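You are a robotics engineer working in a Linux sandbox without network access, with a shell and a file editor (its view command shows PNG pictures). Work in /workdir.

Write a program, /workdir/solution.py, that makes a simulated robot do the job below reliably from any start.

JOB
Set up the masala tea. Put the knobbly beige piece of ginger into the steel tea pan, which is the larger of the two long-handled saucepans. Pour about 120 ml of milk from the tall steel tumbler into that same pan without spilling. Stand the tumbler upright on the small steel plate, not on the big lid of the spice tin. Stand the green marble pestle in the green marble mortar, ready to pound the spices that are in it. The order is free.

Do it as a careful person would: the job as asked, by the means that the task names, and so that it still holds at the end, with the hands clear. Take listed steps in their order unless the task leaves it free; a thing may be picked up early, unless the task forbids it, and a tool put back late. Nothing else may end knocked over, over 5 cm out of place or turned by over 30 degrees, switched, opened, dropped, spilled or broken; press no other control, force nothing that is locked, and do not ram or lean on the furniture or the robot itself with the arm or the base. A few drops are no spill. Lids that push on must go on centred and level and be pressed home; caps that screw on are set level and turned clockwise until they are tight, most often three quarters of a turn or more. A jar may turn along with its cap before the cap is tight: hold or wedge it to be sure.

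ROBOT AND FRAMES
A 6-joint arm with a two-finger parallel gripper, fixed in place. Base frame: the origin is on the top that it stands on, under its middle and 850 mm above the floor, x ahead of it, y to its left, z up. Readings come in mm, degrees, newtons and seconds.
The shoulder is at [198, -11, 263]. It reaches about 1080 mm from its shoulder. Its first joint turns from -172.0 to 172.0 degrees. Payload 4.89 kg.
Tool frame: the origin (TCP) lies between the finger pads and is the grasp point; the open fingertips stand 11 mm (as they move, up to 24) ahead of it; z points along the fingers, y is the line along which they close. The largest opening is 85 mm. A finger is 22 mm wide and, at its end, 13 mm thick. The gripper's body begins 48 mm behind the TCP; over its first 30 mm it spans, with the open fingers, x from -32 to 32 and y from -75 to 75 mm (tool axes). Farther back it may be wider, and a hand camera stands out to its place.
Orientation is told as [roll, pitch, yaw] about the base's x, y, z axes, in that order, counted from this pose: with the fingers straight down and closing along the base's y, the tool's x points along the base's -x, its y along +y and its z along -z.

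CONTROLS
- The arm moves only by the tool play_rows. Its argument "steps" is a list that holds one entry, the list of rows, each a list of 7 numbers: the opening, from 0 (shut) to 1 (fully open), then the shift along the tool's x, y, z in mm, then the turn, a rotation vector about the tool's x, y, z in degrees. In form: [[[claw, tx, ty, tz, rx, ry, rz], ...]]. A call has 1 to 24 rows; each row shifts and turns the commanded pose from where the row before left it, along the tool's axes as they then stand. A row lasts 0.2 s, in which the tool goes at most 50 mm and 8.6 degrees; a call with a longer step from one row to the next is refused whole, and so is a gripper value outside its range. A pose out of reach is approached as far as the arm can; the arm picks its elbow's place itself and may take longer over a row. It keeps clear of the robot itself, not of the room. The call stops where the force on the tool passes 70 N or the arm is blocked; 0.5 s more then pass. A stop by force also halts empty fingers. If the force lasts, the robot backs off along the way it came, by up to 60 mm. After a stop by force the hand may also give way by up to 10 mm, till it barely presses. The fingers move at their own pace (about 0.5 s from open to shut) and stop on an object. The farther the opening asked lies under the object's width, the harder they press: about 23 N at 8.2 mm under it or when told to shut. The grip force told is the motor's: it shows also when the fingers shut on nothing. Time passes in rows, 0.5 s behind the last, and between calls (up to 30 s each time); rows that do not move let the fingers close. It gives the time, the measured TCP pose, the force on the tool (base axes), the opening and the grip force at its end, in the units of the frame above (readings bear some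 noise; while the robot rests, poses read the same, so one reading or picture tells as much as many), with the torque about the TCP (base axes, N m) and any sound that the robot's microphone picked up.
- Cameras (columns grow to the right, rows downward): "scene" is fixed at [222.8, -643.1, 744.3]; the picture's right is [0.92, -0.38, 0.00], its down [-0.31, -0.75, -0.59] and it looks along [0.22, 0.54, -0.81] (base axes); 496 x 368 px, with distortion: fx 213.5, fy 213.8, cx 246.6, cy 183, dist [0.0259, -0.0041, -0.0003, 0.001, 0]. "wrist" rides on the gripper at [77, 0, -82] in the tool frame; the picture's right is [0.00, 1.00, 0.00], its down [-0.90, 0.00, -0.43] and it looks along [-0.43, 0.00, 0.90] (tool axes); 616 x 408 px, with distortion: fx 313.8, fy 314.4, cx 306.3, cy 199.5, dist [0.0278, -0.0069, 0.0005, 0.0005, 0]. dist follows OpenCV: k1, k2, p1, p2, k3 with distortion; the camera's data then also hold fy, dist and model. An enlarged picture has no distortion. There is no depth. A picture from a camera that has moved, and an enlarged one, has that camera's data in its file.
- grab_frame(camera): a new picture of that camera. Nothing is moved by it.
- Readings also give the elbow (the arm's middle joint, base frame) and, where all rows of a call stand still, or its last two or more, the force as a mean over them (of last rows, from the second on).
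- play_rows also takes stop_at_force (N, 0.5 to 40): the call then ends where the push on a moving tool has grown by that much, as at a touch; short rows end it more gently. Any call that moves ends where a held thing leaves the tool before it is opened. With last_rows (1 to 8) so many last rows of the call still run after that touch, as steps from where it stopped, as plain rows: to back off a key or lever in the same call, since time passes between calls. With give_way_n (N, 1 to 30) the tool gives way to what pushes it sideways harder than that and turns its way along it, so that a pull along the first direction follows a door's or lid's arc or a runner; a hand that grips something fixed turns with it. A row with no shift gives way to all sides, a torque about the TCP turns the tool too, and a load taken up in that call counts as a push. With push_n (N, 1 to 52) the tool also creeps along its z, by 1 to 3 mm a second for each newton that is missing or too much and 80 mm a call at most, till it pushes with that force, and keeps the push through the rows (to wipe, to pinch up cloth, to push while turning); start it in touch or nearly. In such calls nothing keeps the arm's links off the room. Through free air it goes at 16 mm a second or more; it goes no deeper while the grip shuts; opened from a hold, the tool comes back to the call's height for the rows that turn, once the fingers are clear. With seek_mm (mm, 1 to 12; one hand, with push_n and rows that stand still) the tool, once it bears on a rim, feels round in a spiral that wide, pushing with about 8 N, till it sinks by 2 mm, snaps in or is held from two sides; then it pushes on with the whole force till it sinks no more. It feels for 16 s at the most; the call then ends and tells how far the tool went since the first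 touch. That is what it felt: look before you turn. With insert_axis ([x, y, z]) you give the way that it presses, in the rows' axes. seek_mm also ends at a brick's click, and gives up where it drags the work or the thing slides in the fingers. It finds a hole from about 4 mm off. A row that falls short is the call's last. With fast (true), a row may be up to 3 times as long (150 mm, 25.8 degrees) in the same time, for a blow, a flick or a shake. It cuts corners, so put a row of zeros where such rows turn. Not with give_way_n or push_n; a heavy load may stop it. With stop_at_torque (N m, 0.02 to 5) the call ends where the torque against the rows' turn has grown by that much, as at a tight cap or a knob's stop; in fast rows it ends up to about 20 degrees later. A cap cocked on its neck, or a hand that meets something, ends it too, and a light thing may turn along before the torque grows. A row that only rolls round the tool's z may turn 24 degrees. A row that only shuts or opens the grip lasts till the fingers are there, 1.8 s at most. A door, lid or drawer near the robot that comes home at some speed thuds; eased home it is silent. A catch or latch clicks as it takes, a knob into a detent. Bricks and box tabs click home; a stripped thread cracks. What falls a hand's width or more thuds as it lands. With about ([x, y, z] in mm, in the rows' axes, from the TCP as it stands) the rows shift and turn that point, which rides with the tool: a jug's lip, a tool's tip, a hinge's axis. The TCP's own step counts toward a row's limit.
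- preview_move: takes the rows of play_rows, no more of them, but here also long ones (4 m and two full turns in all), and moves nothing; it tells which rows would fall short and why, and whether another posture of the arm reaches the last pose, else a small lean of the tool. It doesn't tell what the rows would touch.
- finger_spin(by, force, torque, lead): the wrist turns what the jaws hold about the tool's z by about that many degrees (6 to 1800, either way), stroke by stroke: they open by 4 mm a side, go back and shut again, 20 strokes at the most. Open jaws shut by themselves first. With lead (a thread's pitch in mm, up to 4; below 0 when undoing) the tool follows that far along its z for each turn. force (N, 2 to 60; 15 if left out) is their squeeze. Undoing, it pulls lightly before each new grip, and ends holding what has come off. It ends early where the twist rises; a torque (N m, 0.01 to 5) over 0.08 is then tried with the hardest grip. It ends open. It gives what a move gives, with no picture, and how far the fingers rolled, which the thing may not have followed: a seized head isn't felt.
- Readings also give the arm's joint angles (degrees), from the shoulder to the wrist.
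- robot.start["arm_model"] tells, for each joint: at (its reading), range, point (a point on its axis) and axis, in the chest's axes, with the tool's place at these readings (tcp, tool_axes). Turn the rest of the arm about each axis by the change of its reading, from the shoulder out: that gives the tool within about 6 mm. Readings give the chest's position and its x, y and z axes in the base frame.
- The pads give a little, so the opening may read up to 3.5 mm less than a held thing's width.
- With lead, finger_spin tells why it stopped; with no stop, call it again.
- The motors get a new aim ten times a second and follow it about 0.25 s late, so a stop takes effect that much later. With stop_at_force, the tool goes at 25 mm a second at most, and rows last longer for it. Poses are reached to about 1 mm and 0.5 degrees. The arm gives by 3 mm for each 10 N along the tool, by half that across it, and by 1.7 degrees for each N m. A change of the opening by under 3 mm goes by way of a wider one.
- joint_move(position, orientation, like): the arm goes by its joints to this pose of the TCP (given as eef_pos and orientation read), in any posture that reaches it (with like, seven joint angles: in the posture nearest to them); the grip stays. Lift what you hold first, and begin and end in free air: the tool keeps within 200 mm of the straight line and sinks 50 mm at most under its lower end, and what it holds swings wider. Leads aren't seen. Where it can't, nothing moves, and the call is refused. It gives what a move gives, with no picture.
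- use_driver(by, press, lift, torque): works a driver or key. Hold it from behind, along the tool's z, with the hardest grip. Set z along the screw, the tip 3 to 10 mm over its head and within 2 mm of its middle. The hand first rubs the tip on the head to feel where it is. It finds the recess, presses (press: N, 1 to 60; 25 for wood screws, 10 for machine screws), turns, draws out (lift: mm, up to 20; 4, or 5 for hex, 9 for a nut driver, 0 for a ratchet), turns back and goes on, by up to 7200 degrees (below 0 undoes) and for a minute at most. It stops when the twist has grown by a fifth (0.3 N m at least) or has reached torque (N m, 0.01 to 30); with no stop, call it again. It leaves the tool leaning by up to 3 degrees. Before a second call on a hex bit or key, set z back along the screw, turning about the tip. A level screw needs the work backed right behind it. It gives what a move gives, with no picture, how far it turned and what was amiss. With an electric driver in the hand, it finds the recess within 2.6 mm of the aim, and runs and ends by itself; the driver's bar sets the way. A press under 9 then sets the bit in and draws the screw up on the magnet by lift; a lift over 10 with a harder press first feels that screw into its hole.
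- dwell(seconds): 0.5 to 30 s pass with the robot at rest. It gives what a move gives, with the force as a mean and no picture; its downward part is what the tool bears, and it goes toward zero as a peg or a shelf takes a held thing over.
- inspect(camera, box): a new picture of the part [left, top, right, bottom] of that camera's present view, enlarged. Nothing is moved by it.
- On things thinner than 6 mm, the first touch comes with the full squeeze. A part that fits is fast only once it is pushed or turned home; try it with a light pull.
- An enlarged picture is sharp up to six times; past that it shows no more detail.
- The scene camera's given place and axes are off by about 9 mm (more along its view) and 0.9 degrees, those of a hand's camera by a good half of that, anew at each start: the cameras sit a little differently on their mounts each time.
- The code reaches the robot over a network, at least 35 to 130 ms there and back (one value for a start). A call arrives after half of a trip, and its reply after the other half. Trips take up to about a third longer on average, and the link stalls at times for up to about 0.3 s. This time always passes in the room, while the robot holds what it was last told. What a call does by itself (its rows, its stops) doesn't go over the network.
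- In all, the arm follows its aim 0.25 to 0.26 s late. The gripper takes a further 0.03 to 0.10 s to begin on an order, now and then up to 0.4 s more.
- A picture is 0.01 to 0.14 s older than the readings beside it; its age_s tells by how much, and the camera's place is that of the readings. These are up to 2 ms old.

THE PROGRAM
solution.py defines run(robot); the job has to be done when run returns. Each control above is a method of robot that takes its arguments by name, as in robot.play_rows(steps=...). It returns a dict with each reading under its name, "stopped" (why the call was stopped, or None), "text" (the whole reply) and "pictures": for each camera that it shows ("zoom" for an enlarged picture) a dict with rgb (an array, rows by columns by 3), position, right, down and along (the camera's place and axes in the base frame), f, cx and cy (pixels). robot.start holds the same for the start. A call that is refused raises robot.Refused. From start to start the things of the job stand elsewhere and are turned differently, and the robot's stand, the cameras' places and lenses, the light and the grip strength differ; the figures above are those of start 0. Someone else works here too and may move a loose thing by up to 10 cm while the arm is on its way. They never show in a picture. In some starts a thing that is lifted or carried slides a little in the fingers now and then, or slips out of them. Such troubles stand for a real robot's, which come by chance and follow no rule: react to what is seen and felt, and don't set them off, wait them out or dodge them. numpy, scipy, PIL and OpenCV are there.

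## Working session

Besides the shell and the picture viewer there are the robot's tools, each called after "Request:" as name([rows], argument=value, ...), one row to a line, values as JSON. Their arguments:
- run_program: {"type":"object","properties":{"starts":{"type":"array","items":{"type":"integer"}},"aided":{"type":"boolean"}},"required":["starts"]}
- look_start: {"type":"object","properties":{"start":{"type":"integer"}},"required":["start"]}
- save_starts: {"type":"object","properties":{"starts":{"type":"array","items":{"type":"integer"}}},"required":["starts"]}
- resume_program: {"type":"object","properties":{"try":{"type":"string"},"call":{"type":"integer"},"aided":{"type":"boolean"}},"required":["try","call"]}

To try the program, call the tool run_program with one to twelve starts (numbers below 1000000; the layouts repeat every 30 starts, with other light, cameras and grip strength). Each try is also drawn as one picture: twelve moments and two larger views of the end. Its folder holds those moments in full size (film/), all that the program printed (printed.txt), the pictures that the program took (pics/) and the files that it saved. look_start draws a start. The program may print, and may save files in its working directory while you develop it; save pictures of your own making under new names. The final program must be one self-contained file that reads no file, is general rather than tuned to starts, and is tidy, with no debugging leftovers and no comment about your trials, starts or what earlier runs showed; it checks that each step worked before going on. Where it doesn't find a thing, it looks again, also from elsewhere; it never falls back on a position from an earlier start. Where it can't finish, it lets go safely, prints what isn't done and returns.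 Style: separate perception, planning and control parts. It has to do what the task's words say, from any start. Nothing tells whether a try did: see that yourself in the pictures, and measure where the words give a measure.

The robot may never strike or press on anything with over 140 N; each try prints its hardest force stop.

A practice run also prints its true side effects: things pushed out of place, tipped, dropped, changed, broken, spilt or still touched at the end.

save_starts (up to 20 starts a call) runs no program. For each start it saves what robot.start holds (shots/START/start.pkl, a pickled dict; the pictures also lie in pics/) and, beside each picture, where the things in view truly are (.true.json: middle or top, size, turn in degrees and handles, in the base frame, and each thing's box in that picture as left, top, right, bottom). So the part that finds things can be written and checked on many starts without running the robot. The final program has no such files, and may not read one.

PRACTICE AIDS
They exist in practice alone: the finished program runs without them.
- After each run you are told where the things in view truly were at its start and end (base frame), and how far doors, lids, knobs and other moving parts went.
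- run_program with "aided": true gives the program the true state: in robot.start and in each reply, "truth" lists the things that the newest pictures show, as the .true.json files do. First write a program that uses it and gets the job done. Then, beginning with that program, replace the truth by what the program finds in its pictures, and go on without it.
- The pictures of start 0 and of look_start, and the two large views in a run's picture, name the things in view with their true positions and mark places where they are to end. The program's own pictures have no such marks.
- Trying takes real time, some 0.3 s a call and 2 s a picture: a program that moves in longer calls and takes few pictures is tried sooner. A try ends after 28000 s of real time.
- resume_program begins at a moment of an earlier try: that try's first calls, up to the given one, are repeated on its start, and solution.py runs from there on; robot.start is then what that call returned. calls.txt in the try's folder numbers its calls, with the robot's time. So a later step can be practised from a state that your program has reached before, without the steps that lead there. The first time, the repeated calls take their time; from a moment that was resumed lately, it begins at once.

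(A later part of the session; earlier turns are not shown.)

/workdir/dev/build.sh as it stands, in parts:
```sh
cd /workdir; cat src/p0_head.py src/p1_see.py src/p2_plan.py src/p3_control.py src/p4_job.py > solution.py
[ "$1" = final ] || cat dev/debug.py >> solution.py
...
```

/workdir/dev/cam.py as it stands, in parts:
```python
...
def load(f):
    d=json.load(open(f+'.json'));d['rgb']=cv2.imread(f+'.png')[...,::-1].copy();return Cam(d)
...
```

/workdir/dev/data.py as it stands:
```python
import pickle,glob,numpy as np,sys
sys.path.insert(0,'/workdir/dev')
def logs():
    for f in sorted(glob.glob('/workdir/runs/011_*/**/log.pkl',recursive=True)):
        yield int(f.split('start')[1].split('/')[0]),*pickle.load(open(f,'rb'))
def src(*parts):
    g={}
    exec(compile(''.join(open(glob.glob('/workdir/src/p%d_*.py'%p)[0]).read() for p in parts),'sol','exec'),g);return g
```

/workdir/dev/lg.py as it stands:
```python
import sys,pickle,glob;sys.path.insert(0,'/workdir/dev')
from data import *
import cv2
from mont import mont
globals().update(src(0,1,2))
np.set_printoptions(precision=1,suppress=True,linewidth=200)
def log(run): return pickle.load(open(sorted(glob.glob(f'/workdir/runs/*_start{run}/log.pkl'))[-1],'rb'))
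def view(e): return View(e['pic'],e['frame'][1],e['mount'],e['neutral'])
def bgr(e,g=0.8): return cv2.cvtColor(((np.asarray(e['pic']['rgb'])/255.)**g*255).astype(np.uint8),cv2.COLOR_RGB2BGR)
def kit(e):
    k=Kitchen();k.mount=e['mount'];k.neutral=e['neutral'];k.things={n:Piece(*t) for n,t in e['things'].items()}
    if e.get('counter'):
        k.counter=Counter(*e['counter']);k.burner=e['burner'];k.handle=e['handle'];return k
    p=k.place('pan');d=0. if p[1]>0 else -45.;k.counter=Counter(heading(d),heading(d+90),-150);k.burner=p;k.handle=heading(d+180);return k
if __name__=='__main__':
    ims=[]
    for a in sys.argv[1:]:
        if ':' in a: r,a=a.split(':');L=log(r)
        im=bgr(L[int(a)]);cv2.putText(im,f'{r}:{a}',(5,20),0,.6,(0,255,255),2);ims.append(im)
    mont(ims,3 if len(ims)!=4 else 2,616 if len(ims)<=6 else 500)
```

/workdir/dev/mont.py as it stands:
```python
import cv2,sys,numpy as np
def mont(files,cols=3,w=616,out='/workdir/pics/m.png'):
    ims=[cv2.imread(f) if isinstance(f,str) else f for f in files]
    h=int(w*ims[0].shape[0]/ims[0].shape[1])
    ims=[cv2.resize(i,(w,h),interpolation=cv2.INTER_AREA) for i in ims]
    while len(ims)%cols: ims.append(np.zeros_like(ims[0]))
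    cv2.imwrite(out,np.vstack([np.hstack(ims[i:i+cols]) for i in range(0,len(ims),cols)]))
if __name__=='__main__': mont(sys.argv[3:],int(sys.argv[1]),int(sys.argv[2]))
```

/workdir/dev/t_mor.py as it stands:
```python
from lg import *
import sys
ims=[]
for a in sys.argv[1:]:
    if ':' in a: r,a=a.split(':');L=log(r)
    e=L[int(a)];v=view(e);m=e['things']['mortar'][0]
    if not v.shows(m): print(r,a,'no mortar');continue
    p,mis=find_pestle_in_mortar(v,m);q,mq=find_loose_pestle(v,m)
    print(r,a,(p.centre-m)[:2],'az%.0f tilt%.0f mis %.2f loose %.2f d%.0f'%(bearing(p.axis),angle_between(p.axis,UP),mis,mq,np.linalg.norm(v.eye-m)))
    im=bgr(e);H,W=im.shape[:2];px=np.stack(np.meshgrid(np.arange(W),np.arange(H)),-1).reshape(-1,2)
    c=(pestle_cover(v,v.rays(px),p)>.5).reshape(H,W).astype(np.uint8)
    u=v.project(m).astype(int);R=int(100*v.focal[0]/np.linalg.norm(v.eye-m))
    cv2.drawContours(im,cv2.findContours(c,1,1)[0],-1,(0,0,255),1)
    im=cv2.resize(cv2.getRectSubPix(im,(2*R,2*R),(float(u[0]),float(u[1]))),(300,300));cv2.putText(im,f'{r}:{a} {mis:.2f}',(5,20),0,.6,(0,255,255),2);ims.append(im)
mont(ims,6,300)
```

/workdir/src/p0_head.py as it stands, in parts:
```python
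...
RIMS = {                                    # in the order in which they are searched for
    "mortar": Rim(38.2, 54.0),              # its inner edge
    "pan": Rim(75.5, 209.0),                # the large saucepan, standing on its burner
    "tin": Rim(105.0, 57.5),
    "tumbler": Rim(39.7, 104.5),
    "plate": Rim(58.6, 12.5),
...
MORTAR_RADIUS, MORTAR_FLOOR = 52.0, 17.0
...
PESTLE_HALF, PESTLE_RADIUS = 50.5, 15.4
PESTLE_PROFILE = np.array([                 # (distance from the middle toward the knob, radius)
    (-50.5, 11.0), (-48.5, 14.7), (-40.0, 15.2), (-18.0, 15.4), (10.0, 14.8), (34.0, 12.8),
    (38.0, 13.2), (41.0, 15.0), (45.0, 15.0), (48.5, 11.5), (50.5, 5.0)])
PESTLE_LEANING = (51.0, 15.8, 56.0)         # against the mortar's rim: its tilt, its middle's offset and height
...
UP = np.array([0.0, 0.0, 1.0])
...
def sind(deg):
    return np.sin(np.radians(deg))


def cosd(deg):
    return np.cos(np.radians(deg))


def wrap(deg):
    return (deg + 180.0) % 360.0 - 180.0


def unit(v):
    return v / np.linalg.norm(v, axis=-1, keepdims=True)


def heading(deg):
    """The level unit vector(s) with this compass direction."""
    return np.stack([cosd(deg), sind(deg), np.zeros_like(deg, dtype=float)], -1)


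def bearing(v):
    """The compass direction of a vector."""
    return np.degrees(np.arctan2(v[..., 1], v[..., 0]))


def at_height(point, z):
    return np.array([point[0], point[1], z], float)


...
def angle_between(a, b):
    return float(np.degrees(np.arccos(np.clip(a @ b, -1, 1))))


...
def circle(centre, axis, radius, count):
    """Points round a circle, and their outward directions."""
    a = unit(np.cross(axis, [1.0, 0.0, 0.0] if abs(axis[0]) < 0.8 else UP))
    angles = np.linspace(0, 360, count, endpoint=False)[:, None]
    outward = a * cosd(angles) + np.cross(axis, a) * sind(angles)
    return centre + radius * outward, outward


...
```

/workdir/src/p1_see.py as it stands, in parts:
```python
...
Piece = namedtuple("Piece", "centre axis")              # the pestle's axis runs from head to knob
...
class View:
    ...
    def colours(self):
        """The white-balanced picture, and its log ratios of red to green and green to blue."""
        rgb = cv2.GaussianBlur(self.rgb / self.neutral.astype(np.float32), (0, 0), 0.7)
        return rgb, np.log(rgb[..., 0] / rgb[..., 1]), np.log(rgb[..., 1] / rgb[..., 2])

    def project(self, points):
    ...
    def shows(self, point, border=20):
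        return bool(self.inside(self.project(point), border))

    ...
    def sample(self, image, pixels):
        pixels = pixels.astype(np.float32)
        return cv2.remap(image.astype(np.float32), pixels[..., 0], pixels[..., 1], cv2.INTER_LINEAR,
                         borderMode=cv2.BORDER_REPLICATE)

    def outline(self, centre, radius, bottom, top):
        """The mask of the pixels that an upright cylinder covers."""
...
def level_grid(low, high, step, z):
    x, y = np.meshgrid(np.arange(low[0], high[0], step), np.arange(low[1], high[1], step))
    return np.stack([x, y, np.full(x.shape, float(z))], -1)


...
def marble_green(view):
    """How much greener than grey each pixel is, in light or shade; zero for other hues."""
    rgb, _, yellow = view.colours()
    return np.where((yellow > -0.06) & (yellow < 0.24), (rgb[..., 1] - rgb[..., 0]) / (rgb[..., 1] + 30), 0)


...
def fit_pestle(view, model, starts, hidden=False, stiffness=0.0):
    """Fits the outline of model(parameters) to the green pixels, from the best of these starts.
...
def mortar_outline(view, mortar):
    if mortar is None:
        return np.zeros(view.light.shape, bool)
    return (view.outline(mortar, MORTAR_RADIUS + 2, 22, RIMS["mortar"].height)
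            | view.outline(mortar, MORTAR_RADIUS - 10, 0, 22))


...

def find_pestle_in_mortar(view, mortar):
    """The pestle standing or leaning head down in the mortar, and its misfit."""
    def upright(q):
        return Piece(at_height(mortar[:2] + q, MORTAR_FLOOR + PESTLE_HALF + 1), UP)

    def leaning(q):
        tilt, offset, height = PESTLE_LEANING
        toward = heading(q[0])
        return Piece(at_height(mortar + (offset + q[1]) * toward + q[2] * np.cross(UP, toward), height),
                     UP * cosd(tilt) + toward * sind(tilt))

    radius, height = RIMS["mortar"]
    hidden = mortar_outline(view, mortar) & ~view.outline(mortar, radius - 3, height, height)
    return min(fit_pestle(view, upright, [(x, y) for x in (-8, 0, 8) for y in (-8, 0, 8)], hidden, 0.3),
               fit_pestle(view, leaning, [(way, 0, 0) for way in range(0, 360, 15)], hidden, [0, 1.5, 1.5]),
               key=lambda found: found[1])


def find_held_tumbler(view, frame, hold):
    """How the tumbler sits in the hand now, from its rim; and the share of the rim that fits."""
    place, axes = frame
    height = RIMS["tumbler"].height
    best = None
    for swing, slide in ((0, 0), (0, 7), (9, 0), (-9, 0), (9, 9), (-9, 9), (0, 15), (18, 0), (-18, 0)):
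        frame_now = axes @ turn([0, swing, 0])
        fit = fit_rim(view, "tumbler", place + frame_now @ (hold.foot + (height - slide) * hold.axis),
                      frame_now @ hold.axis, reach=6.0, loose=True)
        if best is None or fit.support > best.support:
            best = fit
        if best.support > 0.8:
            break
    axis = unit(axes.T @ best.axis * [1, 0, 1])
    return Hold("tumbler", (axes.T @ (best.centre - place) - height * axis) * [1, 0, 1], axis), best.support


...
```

View /workdir/pics/m.png

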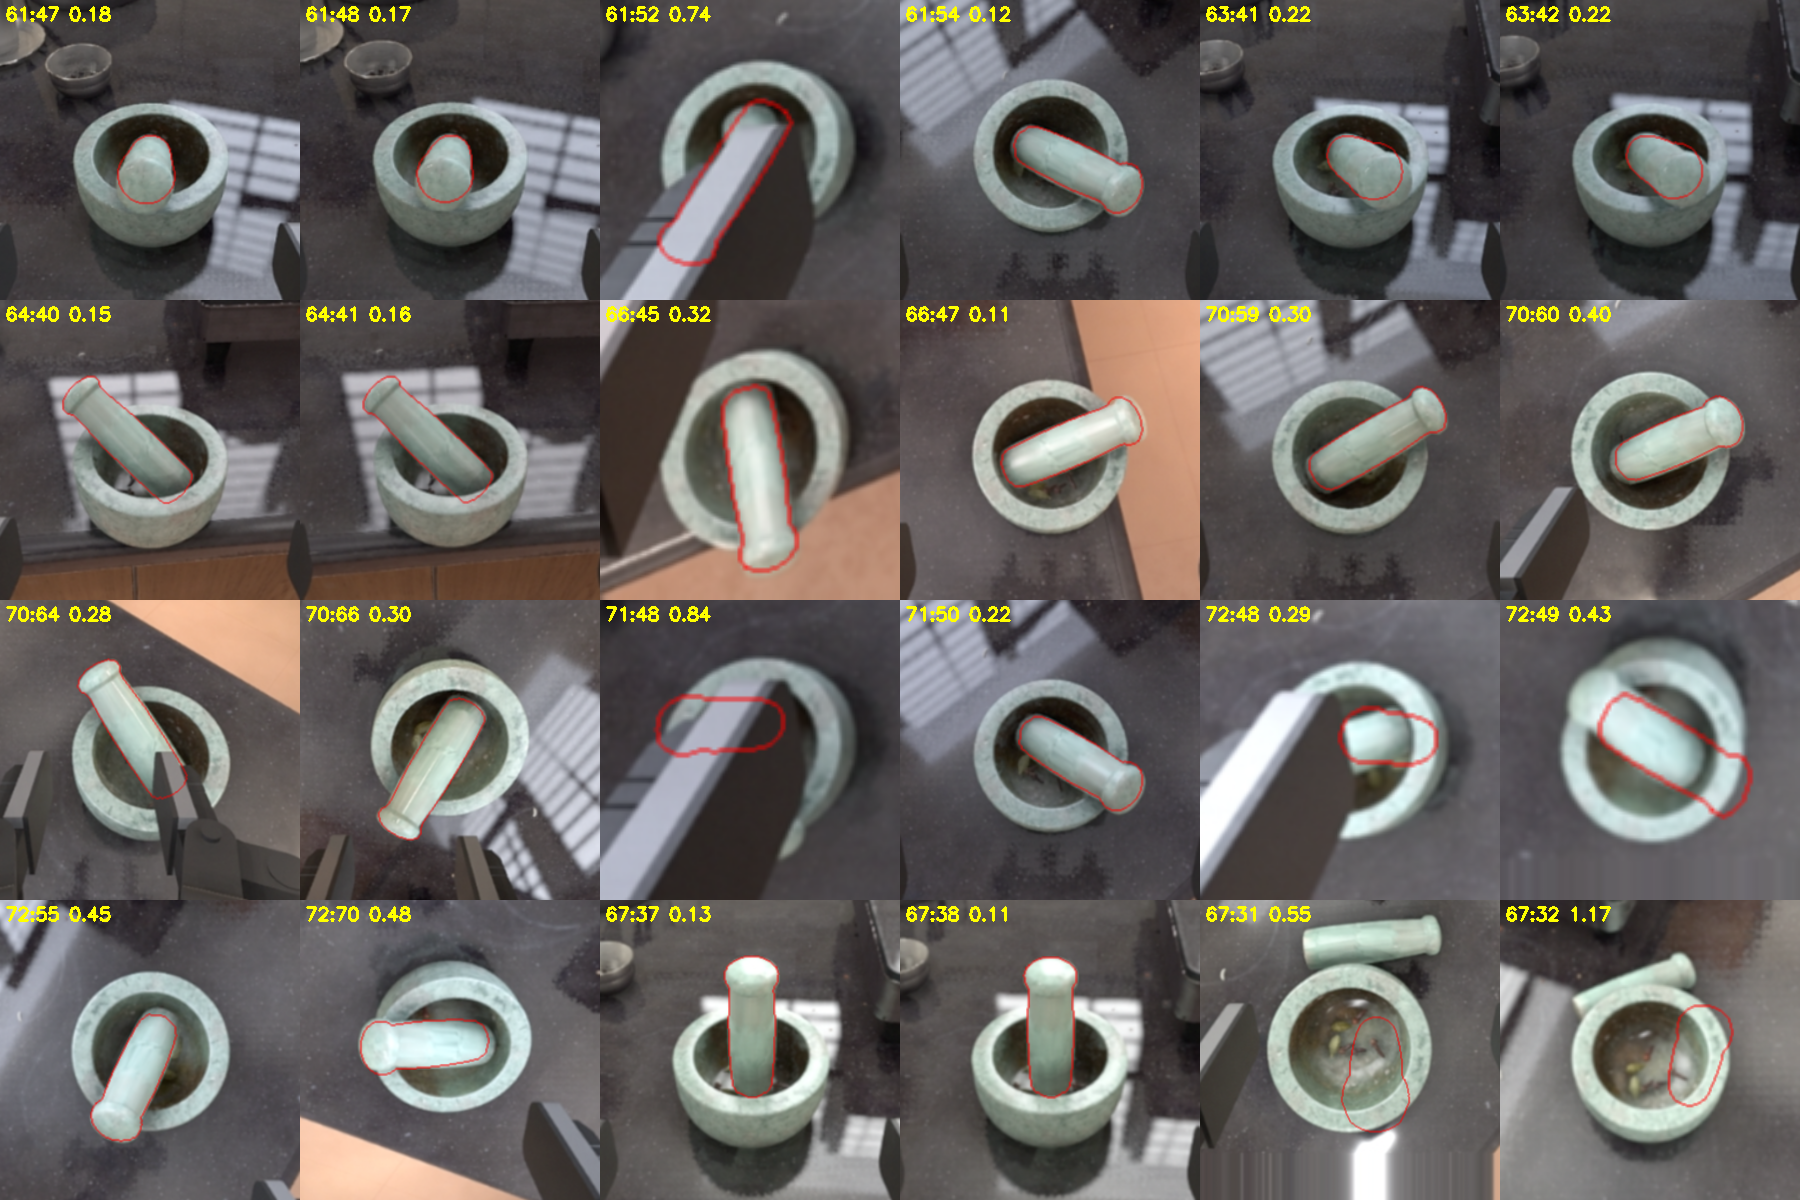

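```bash
cd /workdir && cat > dev/t_mor2.py <<'E'
from lg import *
import sys
from multiprocessing import Pool
def support(v,p):
    ray=unit(p.centre-v.eye);side=unit(np.cross(p.axis,ray))
    s=np.linspace(-40,44,22);r=np.interp(s,*PESTLE_PROFILE.T)
    pts=p.centre+s[:,None]*p.axis
    out=[]
    for sg in(-1,1):
        a=v.project((pts+sg*(r-2.5)[:,None]*side)[None]);b=v.project((pts+sg*(r+2.5)[:,None]*side)[None])
        out.append(np.abs(v.sample(v.light,a)-v.sample(v.light,b))[0]>0.12)
    return np.mean(out)
def one(r):
    L=log(r);res=[];held=False
    for i,e in enumerate(L):
        held|=bool(e['hold']) and e['hold'][0]=='pestle'
        if e['hold'] or 'mortar' not in e['things']: continue
        v=view(e);m=e['things']['mortar'][0]
        if not v.shows(m,50) : continue
        p,mis=find_pestle_in_mortar(v,m)
        res.append((r,i,held,int(np.linalg.norm(v.eye-m)),round(mis,2),round(support(v,p),2),int(angle_between(p.axis,UP))))
    return res
with Pool(4) as P: R=sum(P.map(one,[61,63,64,66,67,68,70,71,72]),[])
print('pos near',[(x[0],x[1],x[4],x[5]) for x in R if x[2] and x[3]<420])
print('pos far',[(x[0],x[1],x[4],x[5]) for x in R if x[2] and x[3]>=420])
print('neg',sorted([(x[5],x[4],x[0],x[1],x[3]) for x in R if not x[2]])[::-1][:14])
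print('neg',sorted([(x[4],x[5],x[0],x[1],x[3]) for x in R if not x[2]])[:14])
E
cd dev && nproc && time python3 t_mor2.py | sed 's/np.float64//g'
```

```text
2
pos near [(61, 47, (0.18), (1.0)), (61, 48, (0.17), (1.0)), (61, 53, (0.21), (1.0)), (61, 54, (0.12), (1.0)), (63, 41, (0.22), (1.0)), (63, 42, (0.22), (1.0)), (64, 40, (0.15), (0.84)), (64, 41, (0.16), (0.82)), (66, 40, (0.43), (0.57)), (66, 41, (0.47), (0.57)), (66, 46, (0.18), (0.95)), (66, 47, (0.11), (0.95)), (67, 37, (0.13), (0.95)), (67, 38, (0.11), (0.98)), (68, 39, (0.27), (0.7)), (68, 55, (0.26), (0.82)), (70, 39, (0.95), (0.39)), (70, 40, (0.51), (0.61)), (70, 48, (0.53), (0.73)), (70, 52, (0.42), (0.89)), (70, 53, (0.4), (0.86)), (70, 58, (0.2), (1.0)), (70, 59, (0.3), (1.0)), (70, 60, (0.4), (1.0)), (70, 61, (0.32), (0.84)), (70, 62, (0.22), (1.0)), (70, 63, (0.47), (0.8)), (70, 64, (0.28), (1.0)), (70, 65, (0.5), (0.89)), (70, 66, (0.3), (1.0)), (71, 43, (0.41), (1.0)), (71, 44, (0.63), (0.52)), (71, 49, (0.19), (1.0)), (71, 50, (0.22), (1.0)), (72, 43, (0.38), (1.0)), (72, 44, (0.39), (0.95)), (72, 53, (0.25), (1.0)), (72, 54, (0.63), (0.8)), (72, 55, (0.45), (1.0)), (72, 56, (0.08), (0.98)), (72, 57, (0.97), (0.25)), (72, 58, (0.26), (0.98)), (72, 59, (0.42), (0.59)), (72, 64, (0.24), (1.0)), (72, 65, (1.09), (0.73)), (72, 66, (0.45), (1.0)), (72, 67, (0.15), (0.98)), (72, 68, (0.75), (0.59)), (72, 69, (0.89), (0.45)), (72, 70, (0.48), (0.95))]
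pos far [(61, 49, (0.24), (1.0)), (61, 50, (0.21), (0.98)), (61, 52, (0.74), (0.98)), (66, 42, (0.24), (0.86)), (66, 43, (0.19), (0.98)), (66, 45, (0.32), (0.98)), (68, 35, (0.58), (0.2)), (68, 36, (0.46), (0.75)), (68, 38, (0.47), (0.52)), (68, 44, (0.38), (0.61)), (68, 45, (0.84), (0.68)), (68, 46, (0.93), (0.52)), (68, 51, (0.68), (0.11)), (68, 52, (0.52), (0.55)), (68, 54, (0.27), (0.57)), (70, 35, (0.76), (0.57)), (70, 36, (1.15), (0.66)), (70, 38, (0.86), (0.27)), (70, 43, (0.66), (0.36)), (70, 44, (0.88), (0.39)), (70, 45, (0.84), (0.43)), (70, 46, (0.79), (0.57)), (70, 54, (0.13), (1.0)), (70, 55, (0.31), (1.0)), (70, 57, (0.59), (0.48)), (71, 45, (0.34), (1.0)), (71, 46, (0.29), (0.98)), (71, 48, (0.84), (0.25)), (72, 45, (0.44), (0.86)), (72, 46, (0.54), (0.93)), (72, 48, (0.29), (0.86)), (72, 50, (0.59), (1.0)), (72, 51, (0.22), (1.0)), (72, 52, (0.28), (1.0)), (72, 60, (0.44), (0.93)), (72, 61, (0.48), (0.98)), (72, 63, (0.43), (0.73))]
neg [((0.89), (1.18), 67, 13, 527), ((0.86), (0.5), 61, 39, 521), ((0.8), (1.01), 63, 30, 487), ((0.8), (0.99), 68, 15, 494), ((0.77), (0.43), 71, 37, 208), ((0.75), (0.51), 71, 13, 513), ((0.75), (0.36), 67, 11, 496), ((0.75), (0.15), 66, 31, 611), ((0.7), (0.93), 68, 30, 493), ((0.7), (0.5), 61, 20, 525), ((0.7), (0.21), 61, 23, 325), ((0.68), (1.06), 70, 28, 516), ((0.68), (0.97), 63, 15, 487), ((0.68), (0.69), 66, 34, 494)]
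neg [((0.15), (0.75), 66, 31, 611), ((0.17), (0.68), 66, 12, 612), ((0.21), (0.7), 61, 23, 325), ((0.26), (0.48), 66, 7, 252), ((0.34), (0.57), 67, 10, 513), ((0.35), (0.39), 72, 38, 246), ((0.36), (0.39), 72, 9, 560), ((0.36), (0.75), 67, 11, 496), ((0.38), (0.09), 70, 12, 567), ((0.43), (0.59), 71, 21, 351), ((0.43), (0.77), 71, 37, 208), ((0.47), (0.16), 70, 27, 565), ((0.47), (0.66), 72, 19, 569), ((0.48), (0.36), 67, 27, 579)]
real	6m35.815s
user	11m27.703s
sys	1m32.273s
```

```bash
cd /workdir && python3 - <<'E'
p='src/p1_see.py';s=open(p).read()
a=s.index('def find_pestle_in_mortar');b=s.index('def find_held_tumbler')
s=s[:a]+'''def flank_share(view, pestle):
    """The share of the pestle's two flanks along which the picture has an edge."""
    along = np.linspace(-40, 44, 22)[:, None]
    radius = np.interp(along, *PESTLE_PROFILE.T)
    sides = unit(np.cross(pestle.axis, pestle.centre - view.eye)) * np.array([-1, 1])[:, None, None]
    inner, outer = (view.sample(view.light, view.project(pestle.centre + along * pestle.axis + r * sides))
                    for r in (radius - 2.5, radius + 2.5))
    return np.mean(np.abs(inner - outer) > 0.12)


def find_pestle_in_mortar(view, mortar):
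    """The pestle standing or leaning head down in the mortar, and its misfit.

    As the mortar is green too, the misfit goes more by edges than by colour.
    """
    def upright(q):
        return Piece(at_height(mortar[:2] + np.clip(q, -15, 15), MORTAR_FLOOR + PESTLE_HALF + 1), UP)

    def leaning(q):
        tilt, offset, height = PESTLE_LEANING
        toward, (ahead, aside) = heading(q[0]), np.clip(q[1:], -5, 5)
        return Piece(at_height(mortar + (offset + ahead) * toward + aside * np.cross(UP, toward), height),
                     UP * cosd(tilt) + toward * sind(tilt))

    radius, height = RIMS["mortar"]
    hidden = mortar_outline(view, mortar) & ~view.outline(mortar, radius - 3, height, height)
    fits = (fit_pestle(view, upright, [(x, y) for x in (-8, 0, 8) for y in (-8, 0, 8)], hidden, 0.3),
            fit_pestle(view, leaning, [(way, 0, 0) for way in range(0, 360, 15)], hidden, [0, 1.5, 1.5]))
    return min(((pestle, 0.2 * misfit + 0.6 * (1 - flank_share(view, pestle))) for pestle, misfit in fits),
               key=lambda found: found[1])


'''+s[b:]
open(p,'w').write(s)
E
cd dev && export OMP_NUM_THREADS=1 OPENBLAS_NUM_THREADS=1 && time python3 t_mor.py 66:40 41 31 7 68:39 55 70:52 53 63 65 71:43 44 37 72:43 44 54 57 65 68 69 38 61:23 39 47
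```

```text
66 40 [-5.9  9.4] az115 tilt51 mis 0.37 loose 0.08 d240
66 41 [-6.2  9.8] az116 tilt51 mis 0.40 loose 0.17 d259
66 31 [-15.   -7.1] az0 tilt0 mis 0.32 loose 0.10 d611
66 7 [-10.5   0.5] az0 tilt0 mis 0.37 loose 0.07 d252
68 39 [ -4.7 -15. ] az0 tilt0 mis 0.20 loose 0.05 d241
68 55 [ -5.1 -15. ] az0 tilt0 mis 0.27 loose 0.05 d243
70 52 [16.8 -2.6] az-14 tilt51 mis 0.15 loose 0.53 d243
70 53 [16.4 -1.8] az-13 tilt51 mis 0.16 loose 0.55 d263
70 63 [12.8 -2.4] az-9 tilt51 mis 0.13 loose 0.41 d380
70 65 [15.8 -2.1] az-9 tilt51 mis 0.17 loose 1.00 d375
71 43 [ -4.9 -11.4] az-129 tilt51 mis 0.08 loose 0.82 d235
71 44 [ -3.7 -12. ] az-129 tilt51 mis 0.13 loose 0.33 d256
71 37 [-13.6 -14. ] az-119 tilt51 mis 0.45 loose 0.04 d208
72 43 [-15.7  -0.2] az-166 tilt51 mis 0.08 loose 0.37 d237
72 44 [-15.3   1.6] az-167 tilt51 mis 0.11 loose 0.51 d257
72 54 [-17.2   0.1] az-176 tilt51 mis 0.14 loose 1.00 d258
72 57 [-15.8   0.7] az-179 tilt51 mis 0.42 loose 1.00 d238
72 65 [-16.7   0.2] az-175 tilt51 mis 0.26 loose 1.00 d258
72 68 [-16.3   1.8] az-180 tilt51 mis 0.46 loose 1.00 d240
72 69 [-15.1  -0.2] az-175 tilt51 mis 0.33 loose 1.00 d354
72 38 [12.9  1. ] az0 tilt0 mis 0.44 loose 0.03 d247
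61 23 [-15.   -9.6] az0 tilt0 mis 0.25 loose 0.08 d326
61 39 [-15. -15.] az0 tilt0 mis 0.32 loose 0.05 d522
61 47 [ -7.1 -11.6] az-119 tilt51 mis 0.04 loose 0.70 d246
real	2m1.620s
user	1m57.330s
sys	0m4.150s
```

View /workdir/pics/m.png

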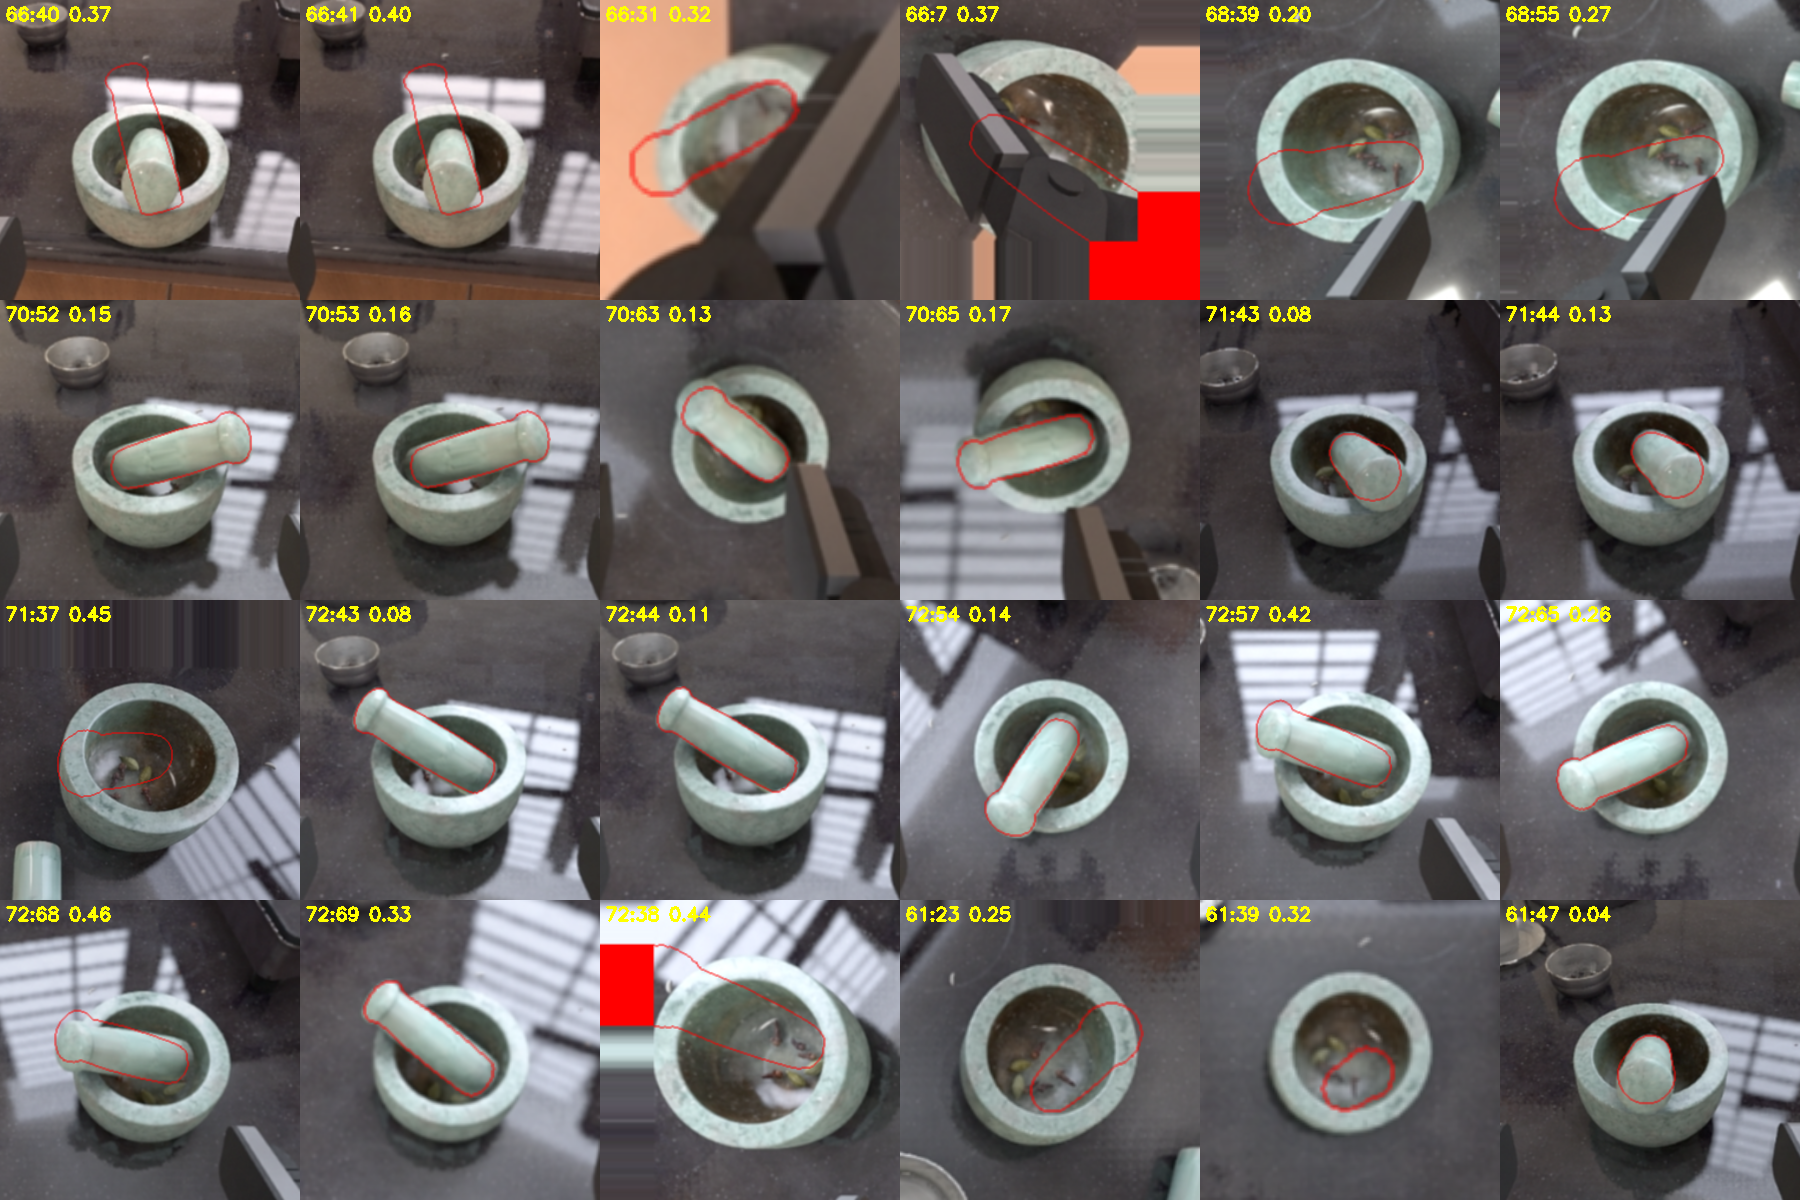

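```bash
cd /workdir && python3 - <<'E'
p='src/p1_see.py';s=open(p).read()
a=s.index('def flank_share');b=s.index('def find_held_tumbler')
s=s[:a]+'''def outline_scores(view, centres, axes):
    """For each supposed pestle, how well the picture shows edges round it and marble along it."""
    centres, axes = centres[:, None], axes[:, None]
    ray = unit(centres - view.eye)
    side = unit(np.cross(axes, ray))
    facing = (axes * ray).sum(-1, keepdims=True)
    along, angles = np.linspace(-38, 42, 15)[:, None], np.linspace(-75, 75, 9)[:, None]
    spine, radius = centres + along * axes, np.interp(along, *PESTLE_PROFILE.T)
    beyond = unit(axes - facing * ray) * cosd(angles)
    knob = (centres + 43 * axes + 15 * side * sind(angles) + 7.5 * np.sqrt(1 + 3 * facing ** 2) * beyond)
    points = np.concatenate([spine + radius * side, spine - radius * side, knob], 1)
    outward = np.concatenate([side + 0 * spine, -side + 0 * spine, side * sind(angles) + beyond], 1)
    inner, outer = (view.sample(view.light, view.project(points + step * outward)) for step in (-1.6, 1.6))
    marble = np.clip(view.sample(marble_green(view), view.project(spine)) / 0.06, 0, 1).mean(1)
    return np.clip(np.abs(inner - outer) / 0.2, 0, 1).mean(1) * (0.4 + 0.6 * marble)


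def find_pestle_in_mortar(view, mortar):
    """The pestle standing or leaning head down in the mortar, and its misfit."""
    tilt, offset, height = PESTLE_LEANING
    upright = level_grid(mortar[:2] - 15, mortar[:2] + 15.1, 1.0, MORTAR_FLOOR + PESTLE_HALF + 1).reshape(-1, 3)
    way, ahead, aside = (v.ravel() for v in np.meshgrid(np.arange(0.0, 360.0, 2.0), [-3, 0, 3], np.arange(-4, 5)))
    leaning = (at_height(mortar, height) + (offset + ahead[:, None]) * heading(way)
               + aside[:, None] * heading(way + 90))
    centres = np.vstack([upright, leaning])
    axes = np.vstack([UP + 0 * upright, UP * cosd(tilt) + heading(way) * sind(tilt)])
    scores = outline_scores(view, centres, axes)
    best = np.argmax(scores)
    return Piece(centres[best], axes[best]), (1 - scores[best]) / 2


'''+s[b:]
open(p,'w').write(s)
E
cd dev && export OMP_NUM_THREADS=1 OPENBLAS_NUM_THREADS=1 && sed -i 's/;q,mq=find_loose_pestle(v,m)/;mq=0/' t_mor.py && time python3 t_mor.py 66:40 41 31 7 68:39 55 70:52 53 63 65 71:43 44 37 72:43 44 54 57 65 68 69 38 61:23 67:38 64:41 | awk '{printf "%s ", $0; if(NR%2==0) print ""}'; python3 - <<'E'
s=open('t_mor2.py').read()
s=s.replace("round(support(v,p),2)","0").replace("Pool(4)","Pool(2)")
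s=s[:s.index("print('pos near'")]+'''
f=lambda L:' '.join(f'{x[0]}:{x[1]}={x[4]:.2f}/{x[6]}' for x in sorted(L,key=lambda x:x[4]))
pos=lambda x:x[2] and x[0]!=68 and not(x[0]==70 and x[1]<52)
print('pos near',f([x for x in R if pos(x) and x[3]<420]))
print('pos far',f([x for x in R if pos(x) and x[3]>=420]))
print('neg near',f([x for x in R if not pos(x) and x[3]<420])[:300])
print('neg far',f([x for x in R if not pos(x) and x[3]>=420])[:300])
'''
open('t_mor2.py','w').write(s)
E
time python3 t_mor2.py
```

```text
66 40 [  4.  -18.8] az-90 tilt51 mis 0.02 loose 0.00 d240 66 41 [  1.3 -18.8] az-86 tilt51 mis 0.03 loose 0.00 d259 
66 31 [-15.8   3.9] az152 tilt51 mis 0.18 loose 0.00 d611 66 7 [-4.  12.8] az90 tilt51 mis 0.13 loose 0.00 d252 
68 39 [  5.5 -18. ] az-70 tilt51 mis 0.15 loose 0.00 d241 68 55 [  9.6 -16.6] az-72 tilt51 mis 0.14 loose 0.00 d243 
70 52 [ -0.9 -12.8] az-94 tilt51 mis 0.03 loose 0.00 d243 70 53 [ -6.6 -18.1] az-98 tilt51 mis 0.03 loose 0.00 d263 
70 63 [18.3 -4.6] az-8 tilt51 mis 0.00 loose 0.00 d380 70 65 [18.4 -3.9] az-12 tilt51 mis 0.05 loose 0.00 d375 
71 43 [ -5.2 -12.4] az-130 tilt51 mis 0.05 loose 0.00 d235 71 44 [ -4.7 -12.5] az-128 tilt51 mis 0.07 loose 0.00 d256 
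71 37 [ -2.3 -18.9] az-88 tilt51 mis 0.17 loose 0.00 d208 72 43 [-15.9  -1.3] az-168 tilt51 mis 0.00 loose 0.00 d237 
72 44 [-16.3   1.2] az-170 tilt51 mis 0.00 loose 0.00 d257 72 54 [-15.8  -0.1] az-176 tilt51 mis 0.00 loose 0.00 d258 
72 57 [-15.8  -0.7] az-174 tilt51 mis 0.06 loose 0.00 d238 72 65 [-15.9   0.3] az-174 tilt51 mis 0.00 loose 0.00 d258 
72 68 [-15.9  -0.8] az-170 tilt51 mis 0.06 loose 0.00 d240 72 69 [-15.9   0.3] az-174 tilt51 mis 0.00 loose 0.00 d354 
72 38 [  6.5 -14.4] az-62 tilt51 mis 0.11 loose 0.00 d247 61 23 [-7. -5.] az0 tilt0 mis 0.13 loose 0.00 d326 
67 38 [-2. -3.] az0 tilt0 mis 0.00 loose 0.00 d260 64 41 [  1.  -18.8] az-90 tilt51 mis 0.05 loose 0.00 d255 
pos near 61:53=0.00/50 61:54=0.00/50 66:46=0.00/0 67:37=0.00/0 67:38=0.00/0 70:58=0.00/0 70:59=0.00/50 70:60=0.00/50 70:62=0.00/50 70:63=0.00/50 70:64=0.00/50 70:66=0.00/50 71:49=0.00/50 72:43=0.00/50 72:44=0.00/50 72:53=0.00/50 72:54=0.00/50 72:55=0.00/50 72:58=0.00/50 72:64=0.00/50 72:65=0.00/50 72:66=0.00/50 72:67=0.00/50 72:69=0.00/50 72:70=0.00/50 71:50=0.01/50 72:56=0.01/50 72:59=0.01/50 66:40=0.02/50 63:41=0.03/50 63:42=0.03/50 66:41=0.03/50 70:52=0.03/50 70:53=0.03/50 61:47=0.04/50 61:48=0.04/50 70:61=0.04/50 64:40=0.05/50 64:41=0.05/50 66:47=0.05/50 70:65=0.05/50 71:43=0.05/50 72:57=0.06/50 72:68=0.06/50 71:44=0.07/50
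pos far 61:49=0.00/50 61:50=0.00/50 70:54=0.00/50 70:55=0.00/50 72:45=0.00/50 72:46=0.00/50 72:50=0.00/50 72:51=0.00/50 72:52=0.00/50 72:60=0.00/50 72:61=0.00/50 71:45=0.01/50 71:46=0.01/50 66:43=0.03/50 66:42=0.05/50 66:45=0.06/50 72:48=0.09/50 61:52=0.15/0 72:63=0.17/50 70:57=0.21/50 71:48=0.31/0
neg near 70:32=0.05/50 70:48=0.06/50 70:40=0.07/50 68:32=0.11/0 71:36=0.11/50 72:38=0.11/50 61:23=0.13/0 63:31=0.13/0 63:32=0.13/0 66:7=0.13/50 68:31=0.13/0 71:7=0.13/50 67:31=0.14/0 67:32=0.14/0 68:55=0.14/50 63:33=0.15/50 68:33=0.15/50 68:39=0.15/50 67:33=0.16/50 71:37=0.17/50 71:21=0.18/50 68:17=0.19/50 6
neg far 68:46=0.04/0 63:15=0.07/0 63:30=0.07/0 68:15=0.07/0 66:34=0.08/0 68:30=0.08/0 61:22=0.09/50 61:41=0.09/0 63:13=0.09/0 66:15=0.09/0 67:30=0.09/0 68:36=0.09/0 70:46=0.09/0 63:28=0.10/0 66:30=0.10/50 68:13=0.10/0 70:15=0.10/0 71:15=0.10/0 71:35=0.10/0 61:9=0.11/0 66:32=0.11/0 67:15=0.11/0 68:28=0.11/0 
real	0m12.878s
user	0m10.290s
sys	0m1.603s

real	0m25.766s
user	0m26.696s
sys	0m7.770s
```

```bash
cd /workdir/dev && export OMP_NUM_THREADS=1 OPENBLAS_NUM_THREADS=1 && cat > t_mor3.py <<'E'
from lg import *
import sys,os
truth={61:-119,63:-113,64:149,66:-86,70:-9,71:-129,72:-172,67:None}
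if not os.path.exists('/tmp/mor.pkl'):
    D=[]
    for r in [61,63,64,66,67,68,70,71,72]:
        held=False
        for i,e in enumerate(log(r)):
            held|=bool(e['hold']) and e['hold'][0]=='pestle'
            if e['hold'] or 'mortar' not in e['things']: continue
            v=view(e);m=e['things']['mortar'][0]
            if v.shows(m,50) and np.linalg.norm(v.eye-m)<(420 if not held else 420): D.append((r,i,held and r!=68 and not(r==70 and i<52),e))
    pickle.dump(D,open('/tmp/mor.pkl','wb'))
D=pickle.load(open('/tmp/mor.pkl','rb'))
def hyp(mortar):
    tilt, offset, height = PESTLE_LEANING
    upright = level_grid(mortar[:2] - 15, mortar[:2] + 15.1, 1.5, MORTAR_FLOOR + PESTLE_HALF + 1).reshape(-1, 3)
    way, ahead, aside = (v.ravel() for v in np.meshgrid(np.arange(0.0, 360.0, 3.0), [-3, 0, 3], np.arange(-3, 4,1.5)))
    leaning = (at_height(mortar, height) + (offset + ahead[:, None]) * heading(way)+ aside[:, None] * heading(way + 90))
    return np.vstack([upright, leaning]),np.vstack([UP + 0 * upright, UP * cosd(tilt) + heading(way) * sind(tilt)])
def scores(view,mortar,centres,axes):
    centres, axes = centres[:, None], axes[:, None]
    ray = unit(centres - view.eye)
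    side = unit(np.cross(axes, ray))
    facing = (axes * ray).sum(-1, keepdims=True)
    along, angles = np.linspace(-38, 42, 15)[:, None], np.linspace(-75, 75, 9)[:, None]
    spine, radius = centres + along * axes, np.interp(along, *PESTLE_PROFILE.T)
    beyond = unit(axes - facing * ray) * cosd(angles)
    knob = (centres + 43 * axes + 15 * side * sind(angles) + 7.5 * np.sqrt(1 + 3 * facing ** 2) * beyond)
    points = np.concatenate([spine + radius * side, spine - radius * side, knob], 1)
    outward = np.concatenate([side + 0 * spine, -side + 0 * spine, side * sind(angles) + beyond], 1)
    rgb=view.colours()[0];g=(rgb[...,1]-rgb[...,0])
    ring=np.median(view.sample(g,view.project(circle(mortar,UP,45,24)[0])[None]))
    m=np.clip(g/ring*1.2,0,1)
    r,h=RIMS['mortar'];hid=(mortar_outline(view, mortar) & ~view.outline(mortar, r - 1, h, h)).astype(np.float32)
    pi,po=(view.project(points + step * outward) for step in (-2.2, 2.2))
    mi,mo,ho=view.sample(m,pi),view.sample(m,po),view.sample(hid,po)
    li,lo=view.sample(view.light,pi),view.sample(view.light,po)
    sp=view.sample(m,view.project(spine))
    c=mi-mo;E=np.tanh(np.abs(li-lo)/0.4)
    return {'c':c.mean(1),'ch':(c*(1-ho)).sum(1)/((1-ho).sum(1)+8),'E':E.mean(1),
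      'ch+sp':((c*(1-ho)).sum(1)/((1-ho).sum(1)+8))*sp.mean(1),
      'chE':((c+E)/2*(1-ho)).sum(1)/((1-ho).sum(1)+8)*sp.mean(1),
      'cE':((c+E)/2).mean(1)*sp.mean(1)}
R={}
for r,i,pos,e in D:
    v=view(e);m=e['things']['mortar'][0];C,A=hyp(m)
    for k,s in scores(v,m,C,A).items():
        b=np.argmax(s);up=A[b,2]>.9
        err=None if not pos else (0 if up else 99) if truth[r] is None else 99 if up else abs(wrap(bearing(A[b])-truth[r]))
        R.setdefault(k,[]).append((s[b],err,r,i))
for k,L in R.items():
    P=sorted(x for x in L if x[1] is not None);N=sorted((x for x in L if x[1] is None),key=lambda x:-x[0])
    print(k,'wrong',[(x[2],x[3],round(float(x[0]),2),int(x[1])) for x in P if x[1]>9],'\n  low',[(x[2],x[3],round(float(x[0]),2)) for x in P[:6]],'median %.2f'%P[len(P)//2][0],'\n  neg',[(x[2],x[3],round(float(x[0]),2)) for x in N[:5]])
E
python3 t_mor3.py
```

```text
c wrong [(71, 49, 0.49, 99), (64, 41, 0.56, 121), (64, 40, 0.56, 121)] 
  low [(70, 52, 0.25), (70, 53, 0.26), (71, 50, 0.33), (70, 65, 0.37), (70, 61, 0.38), (71, 44, 0.4)] median 0.67 
  neg [(66, 7, 0.32), (70, 40, 0.22), (70, 32, 0.22), (68, 55, 0.2), (63, 31, 0.2)]
ch wrong [(70, 53, 0.27, 84), (70, 52, 0.28, 81), (71, 49, 0.49, 99), (64, 41, 0.58, 121), (64, 40, 0.59, 121)] 
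  low [(70, 53, 0.27), (70, 52, 0.28), (71, 50, 0.3), (70, 65, 0.36), (71, 44, 0.37), (72, 68, 0.42)] median 0.62 
  neg [(66, 7, 0.29), (70, 48, 0.21), (70, 32, 0.2), (70, 40, 0.19), (68, 55, 0.17)]
E wrong [(64, 40, 0.77, 124), (70, 65, 0.8, 123), (64, 41, 0.81, 124), (70, 52, 0.84, 81), (70, 53, 0.86, 90), (72, 58, 0.93, 11), (66, 46, 0.94, 99), (71, 49, 0.96, 99), (61, 53, 0.96, 99)] 
  low [(72, 57, 0.73), (72, 68, 0.73), (70, 61, 0.74), (64, 40, 0.77), (71, 44, 0.78), (66, 47, 0.78)] median 0.92 
  neg [(70, 39, 0.74), (66, 7, 0.71), (70, 32, 0.7), (61, 24, 0.69), (71, 37, 0.69)]
ch+sp wrong [(70, 53, 0.26, 84), (70, 52, 0.28, 81), (71, 49, 0.49, 99), (64, 40, 0.57, 121), (64, 41, 0.57, 121)] 
  low [(70, 53, 0.26), (70, 52, 0.28), (71, 50, 0.3), (70, 65, 0.35), (71, 44, 0.36), (70, 61, 0.39)] median 0.59 
  neg [(66, 7, 0.12), (63, 32, 0.08), (68, 32, 0.07), (68, 55, 0.07), (63, 31, 0.06)]
chE wrong [(70, 53, 0.48, 84), (70, 52, 0.48, 81), (64, 41, 0.59, 121), (64, 40, 0.59, 121), (71, 49, 0.62, 99)] 
  low [(70, 61, 0.42), (70, 65, 0.47), (70, 53, 0.48), (71, 50, 0.48), (70, 52, 0.48), (72, 68, 0.51)] median 0.67 
  neg [(66, 7, 0.22), (68, 32, 0.13), (71, 7, 0.13), (63, 32, 0.12), (63, 33, 0.12)]
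cE wrong [(70, 53, 0.51, 84), (70, 52, 0.51, 81), (64, 40, 0.64, 121), (64, 41, 0.64, 121)] 
  low [(70, 61, 0.44), (70, 53, 0.51), (70, 52, 0.51), (70, 65, 0.52), (71, 44, 0.57), (71, 50, 0.58)] median 0.77 
  neg [(66, 7, 0.25), (68, 55, 0.2), (68, 32, 0.19), (63, 32, 0.17), (72, 38, 0.17)]
```

```bash
cd /workdir/dev && export OMP_NUM_THREADS=1 OPENBLAS_NUM_THREADS=1 && python3 - <<'E'
s=open('t_mor3.py').read()
a=s.index("    return {'c'");b=s.index("R={}")
s=s[:a]+'''    w=np.concatenate([np.sqrt(1-facing[:,0]**2)*np.ones(30),np.ones((len(c),9))],1)
    return {f'{n}{k}':(x*w).sum(1)/(w.sum(1)+k)*sp.mean(1) for n,x in(('c',c),('cE',(c+E)/2)) for k in(10,25,60)}
'''+s[b:]
open('t_mor3.py','w').write(s)
E
python3 t_mor3.py
```

```text
c10 wrong [(71, 44, 0.24, 24), (71, 43, 0.26, 21)] 
  low [(70, 52, 0.18), (70, 53, 0.2), (66, 41, 0.21), (66, 40, 0.21), (71, 44, 0.24), (70, 61, 0.25)] median 0.48 
  neg [(66, 7, 0.08), (63, 31, 0.07), (68, 32, 0.07), (61, 23, 0.07), (68, 31, 0.07)]
c25 wrong [(66, 40, 0.13, 157), (66, 41, 0.16, 154), (71, 44, 0.17, 24), (71, 43, 0.18, 21)] 
  low [(66, 40, 0.13), (70, 52, 0.14), (70, 53, 0.15), (66, 41, 0.16), (61, 48, 0.16), (61, 47, 0.16)] median 0.36 
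  neg [(66, 7, 0.06), (63, 31, 0.05), (61, 23, 0.05), (68, 32, 0.05), (72, 38, 0.04)]
c60 wrong [(66, 40, 0.09, 157), (71, 44, 0.1, 24), (66, 41, 0.1, 154), (71, 43, 0.1, 21)] 
  low [(61, 48, 0.08), (70, 52, 0.08), (61, 47, 0.09), (66, 40, 0.09), (70, 53, 0.09), (71, 44, 0.1)] median 0.22 
  neg [(66, 7, 0.04), (72, 38, 0.03), (63, 31, 0.03), (61, 23, 0.03), (68, 32, 0.03)]
cE10 wrong [(66, 41, 0.28, 151), (71, 44, 0.32, 24), (71, 43, 0.35, 21)] 
  low [(66, 40, 0.25), (66, 41, 0.28), (61, 48, 0.3), (71, 44, 0.32), (61, 47, 0.32), (70, 52, 0.33)] median 0.58 
  neg [(66, 7, 0.16), (68, 32, 0.15), (63, 32, 0.14), (72, 38, 0.13), (68, 55, 0.13)]
cE25 wrong [(66, 40, 0.18, 157), (66, 41, 0.22, 151), (71, 44, 0.22, 24), (71, 43, 0.24, 21)] 
  low [(66, 40, 0.18), (61, 48, 0.19), (61, 47, 0.2), (66, 41, 0.22), (71, 44, 0.22), (63, 42, 0.24)] median 0.43 
  neg [(66, 7, 0.12), (72, 38, 0.1), (68, 32, 0.1), (63, 32, 0.1), (68, 55, 0.09)]
cE60 wrong [(61, 48, 0.1, 43), (61, 47, 0.11, 43), (66, 40, 0.12, 157), (71, 44, 0.13, 24), (71, 43, 0.14, 21), (66, 41, 0.14, 151)] 
  low [(61, 48, 0.1), (61, 47, 0.11), (66, 40, 0.12), (63, 42, 0.13), (71, 44, 0.13), (63, 41, 0.13)] median 0.27 
  neg [(66, 7, 0.08), (72, 38, 0.07), (68, 33, 0.06), (67, 33, 0.06), (68, 32, 0.06)]
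```

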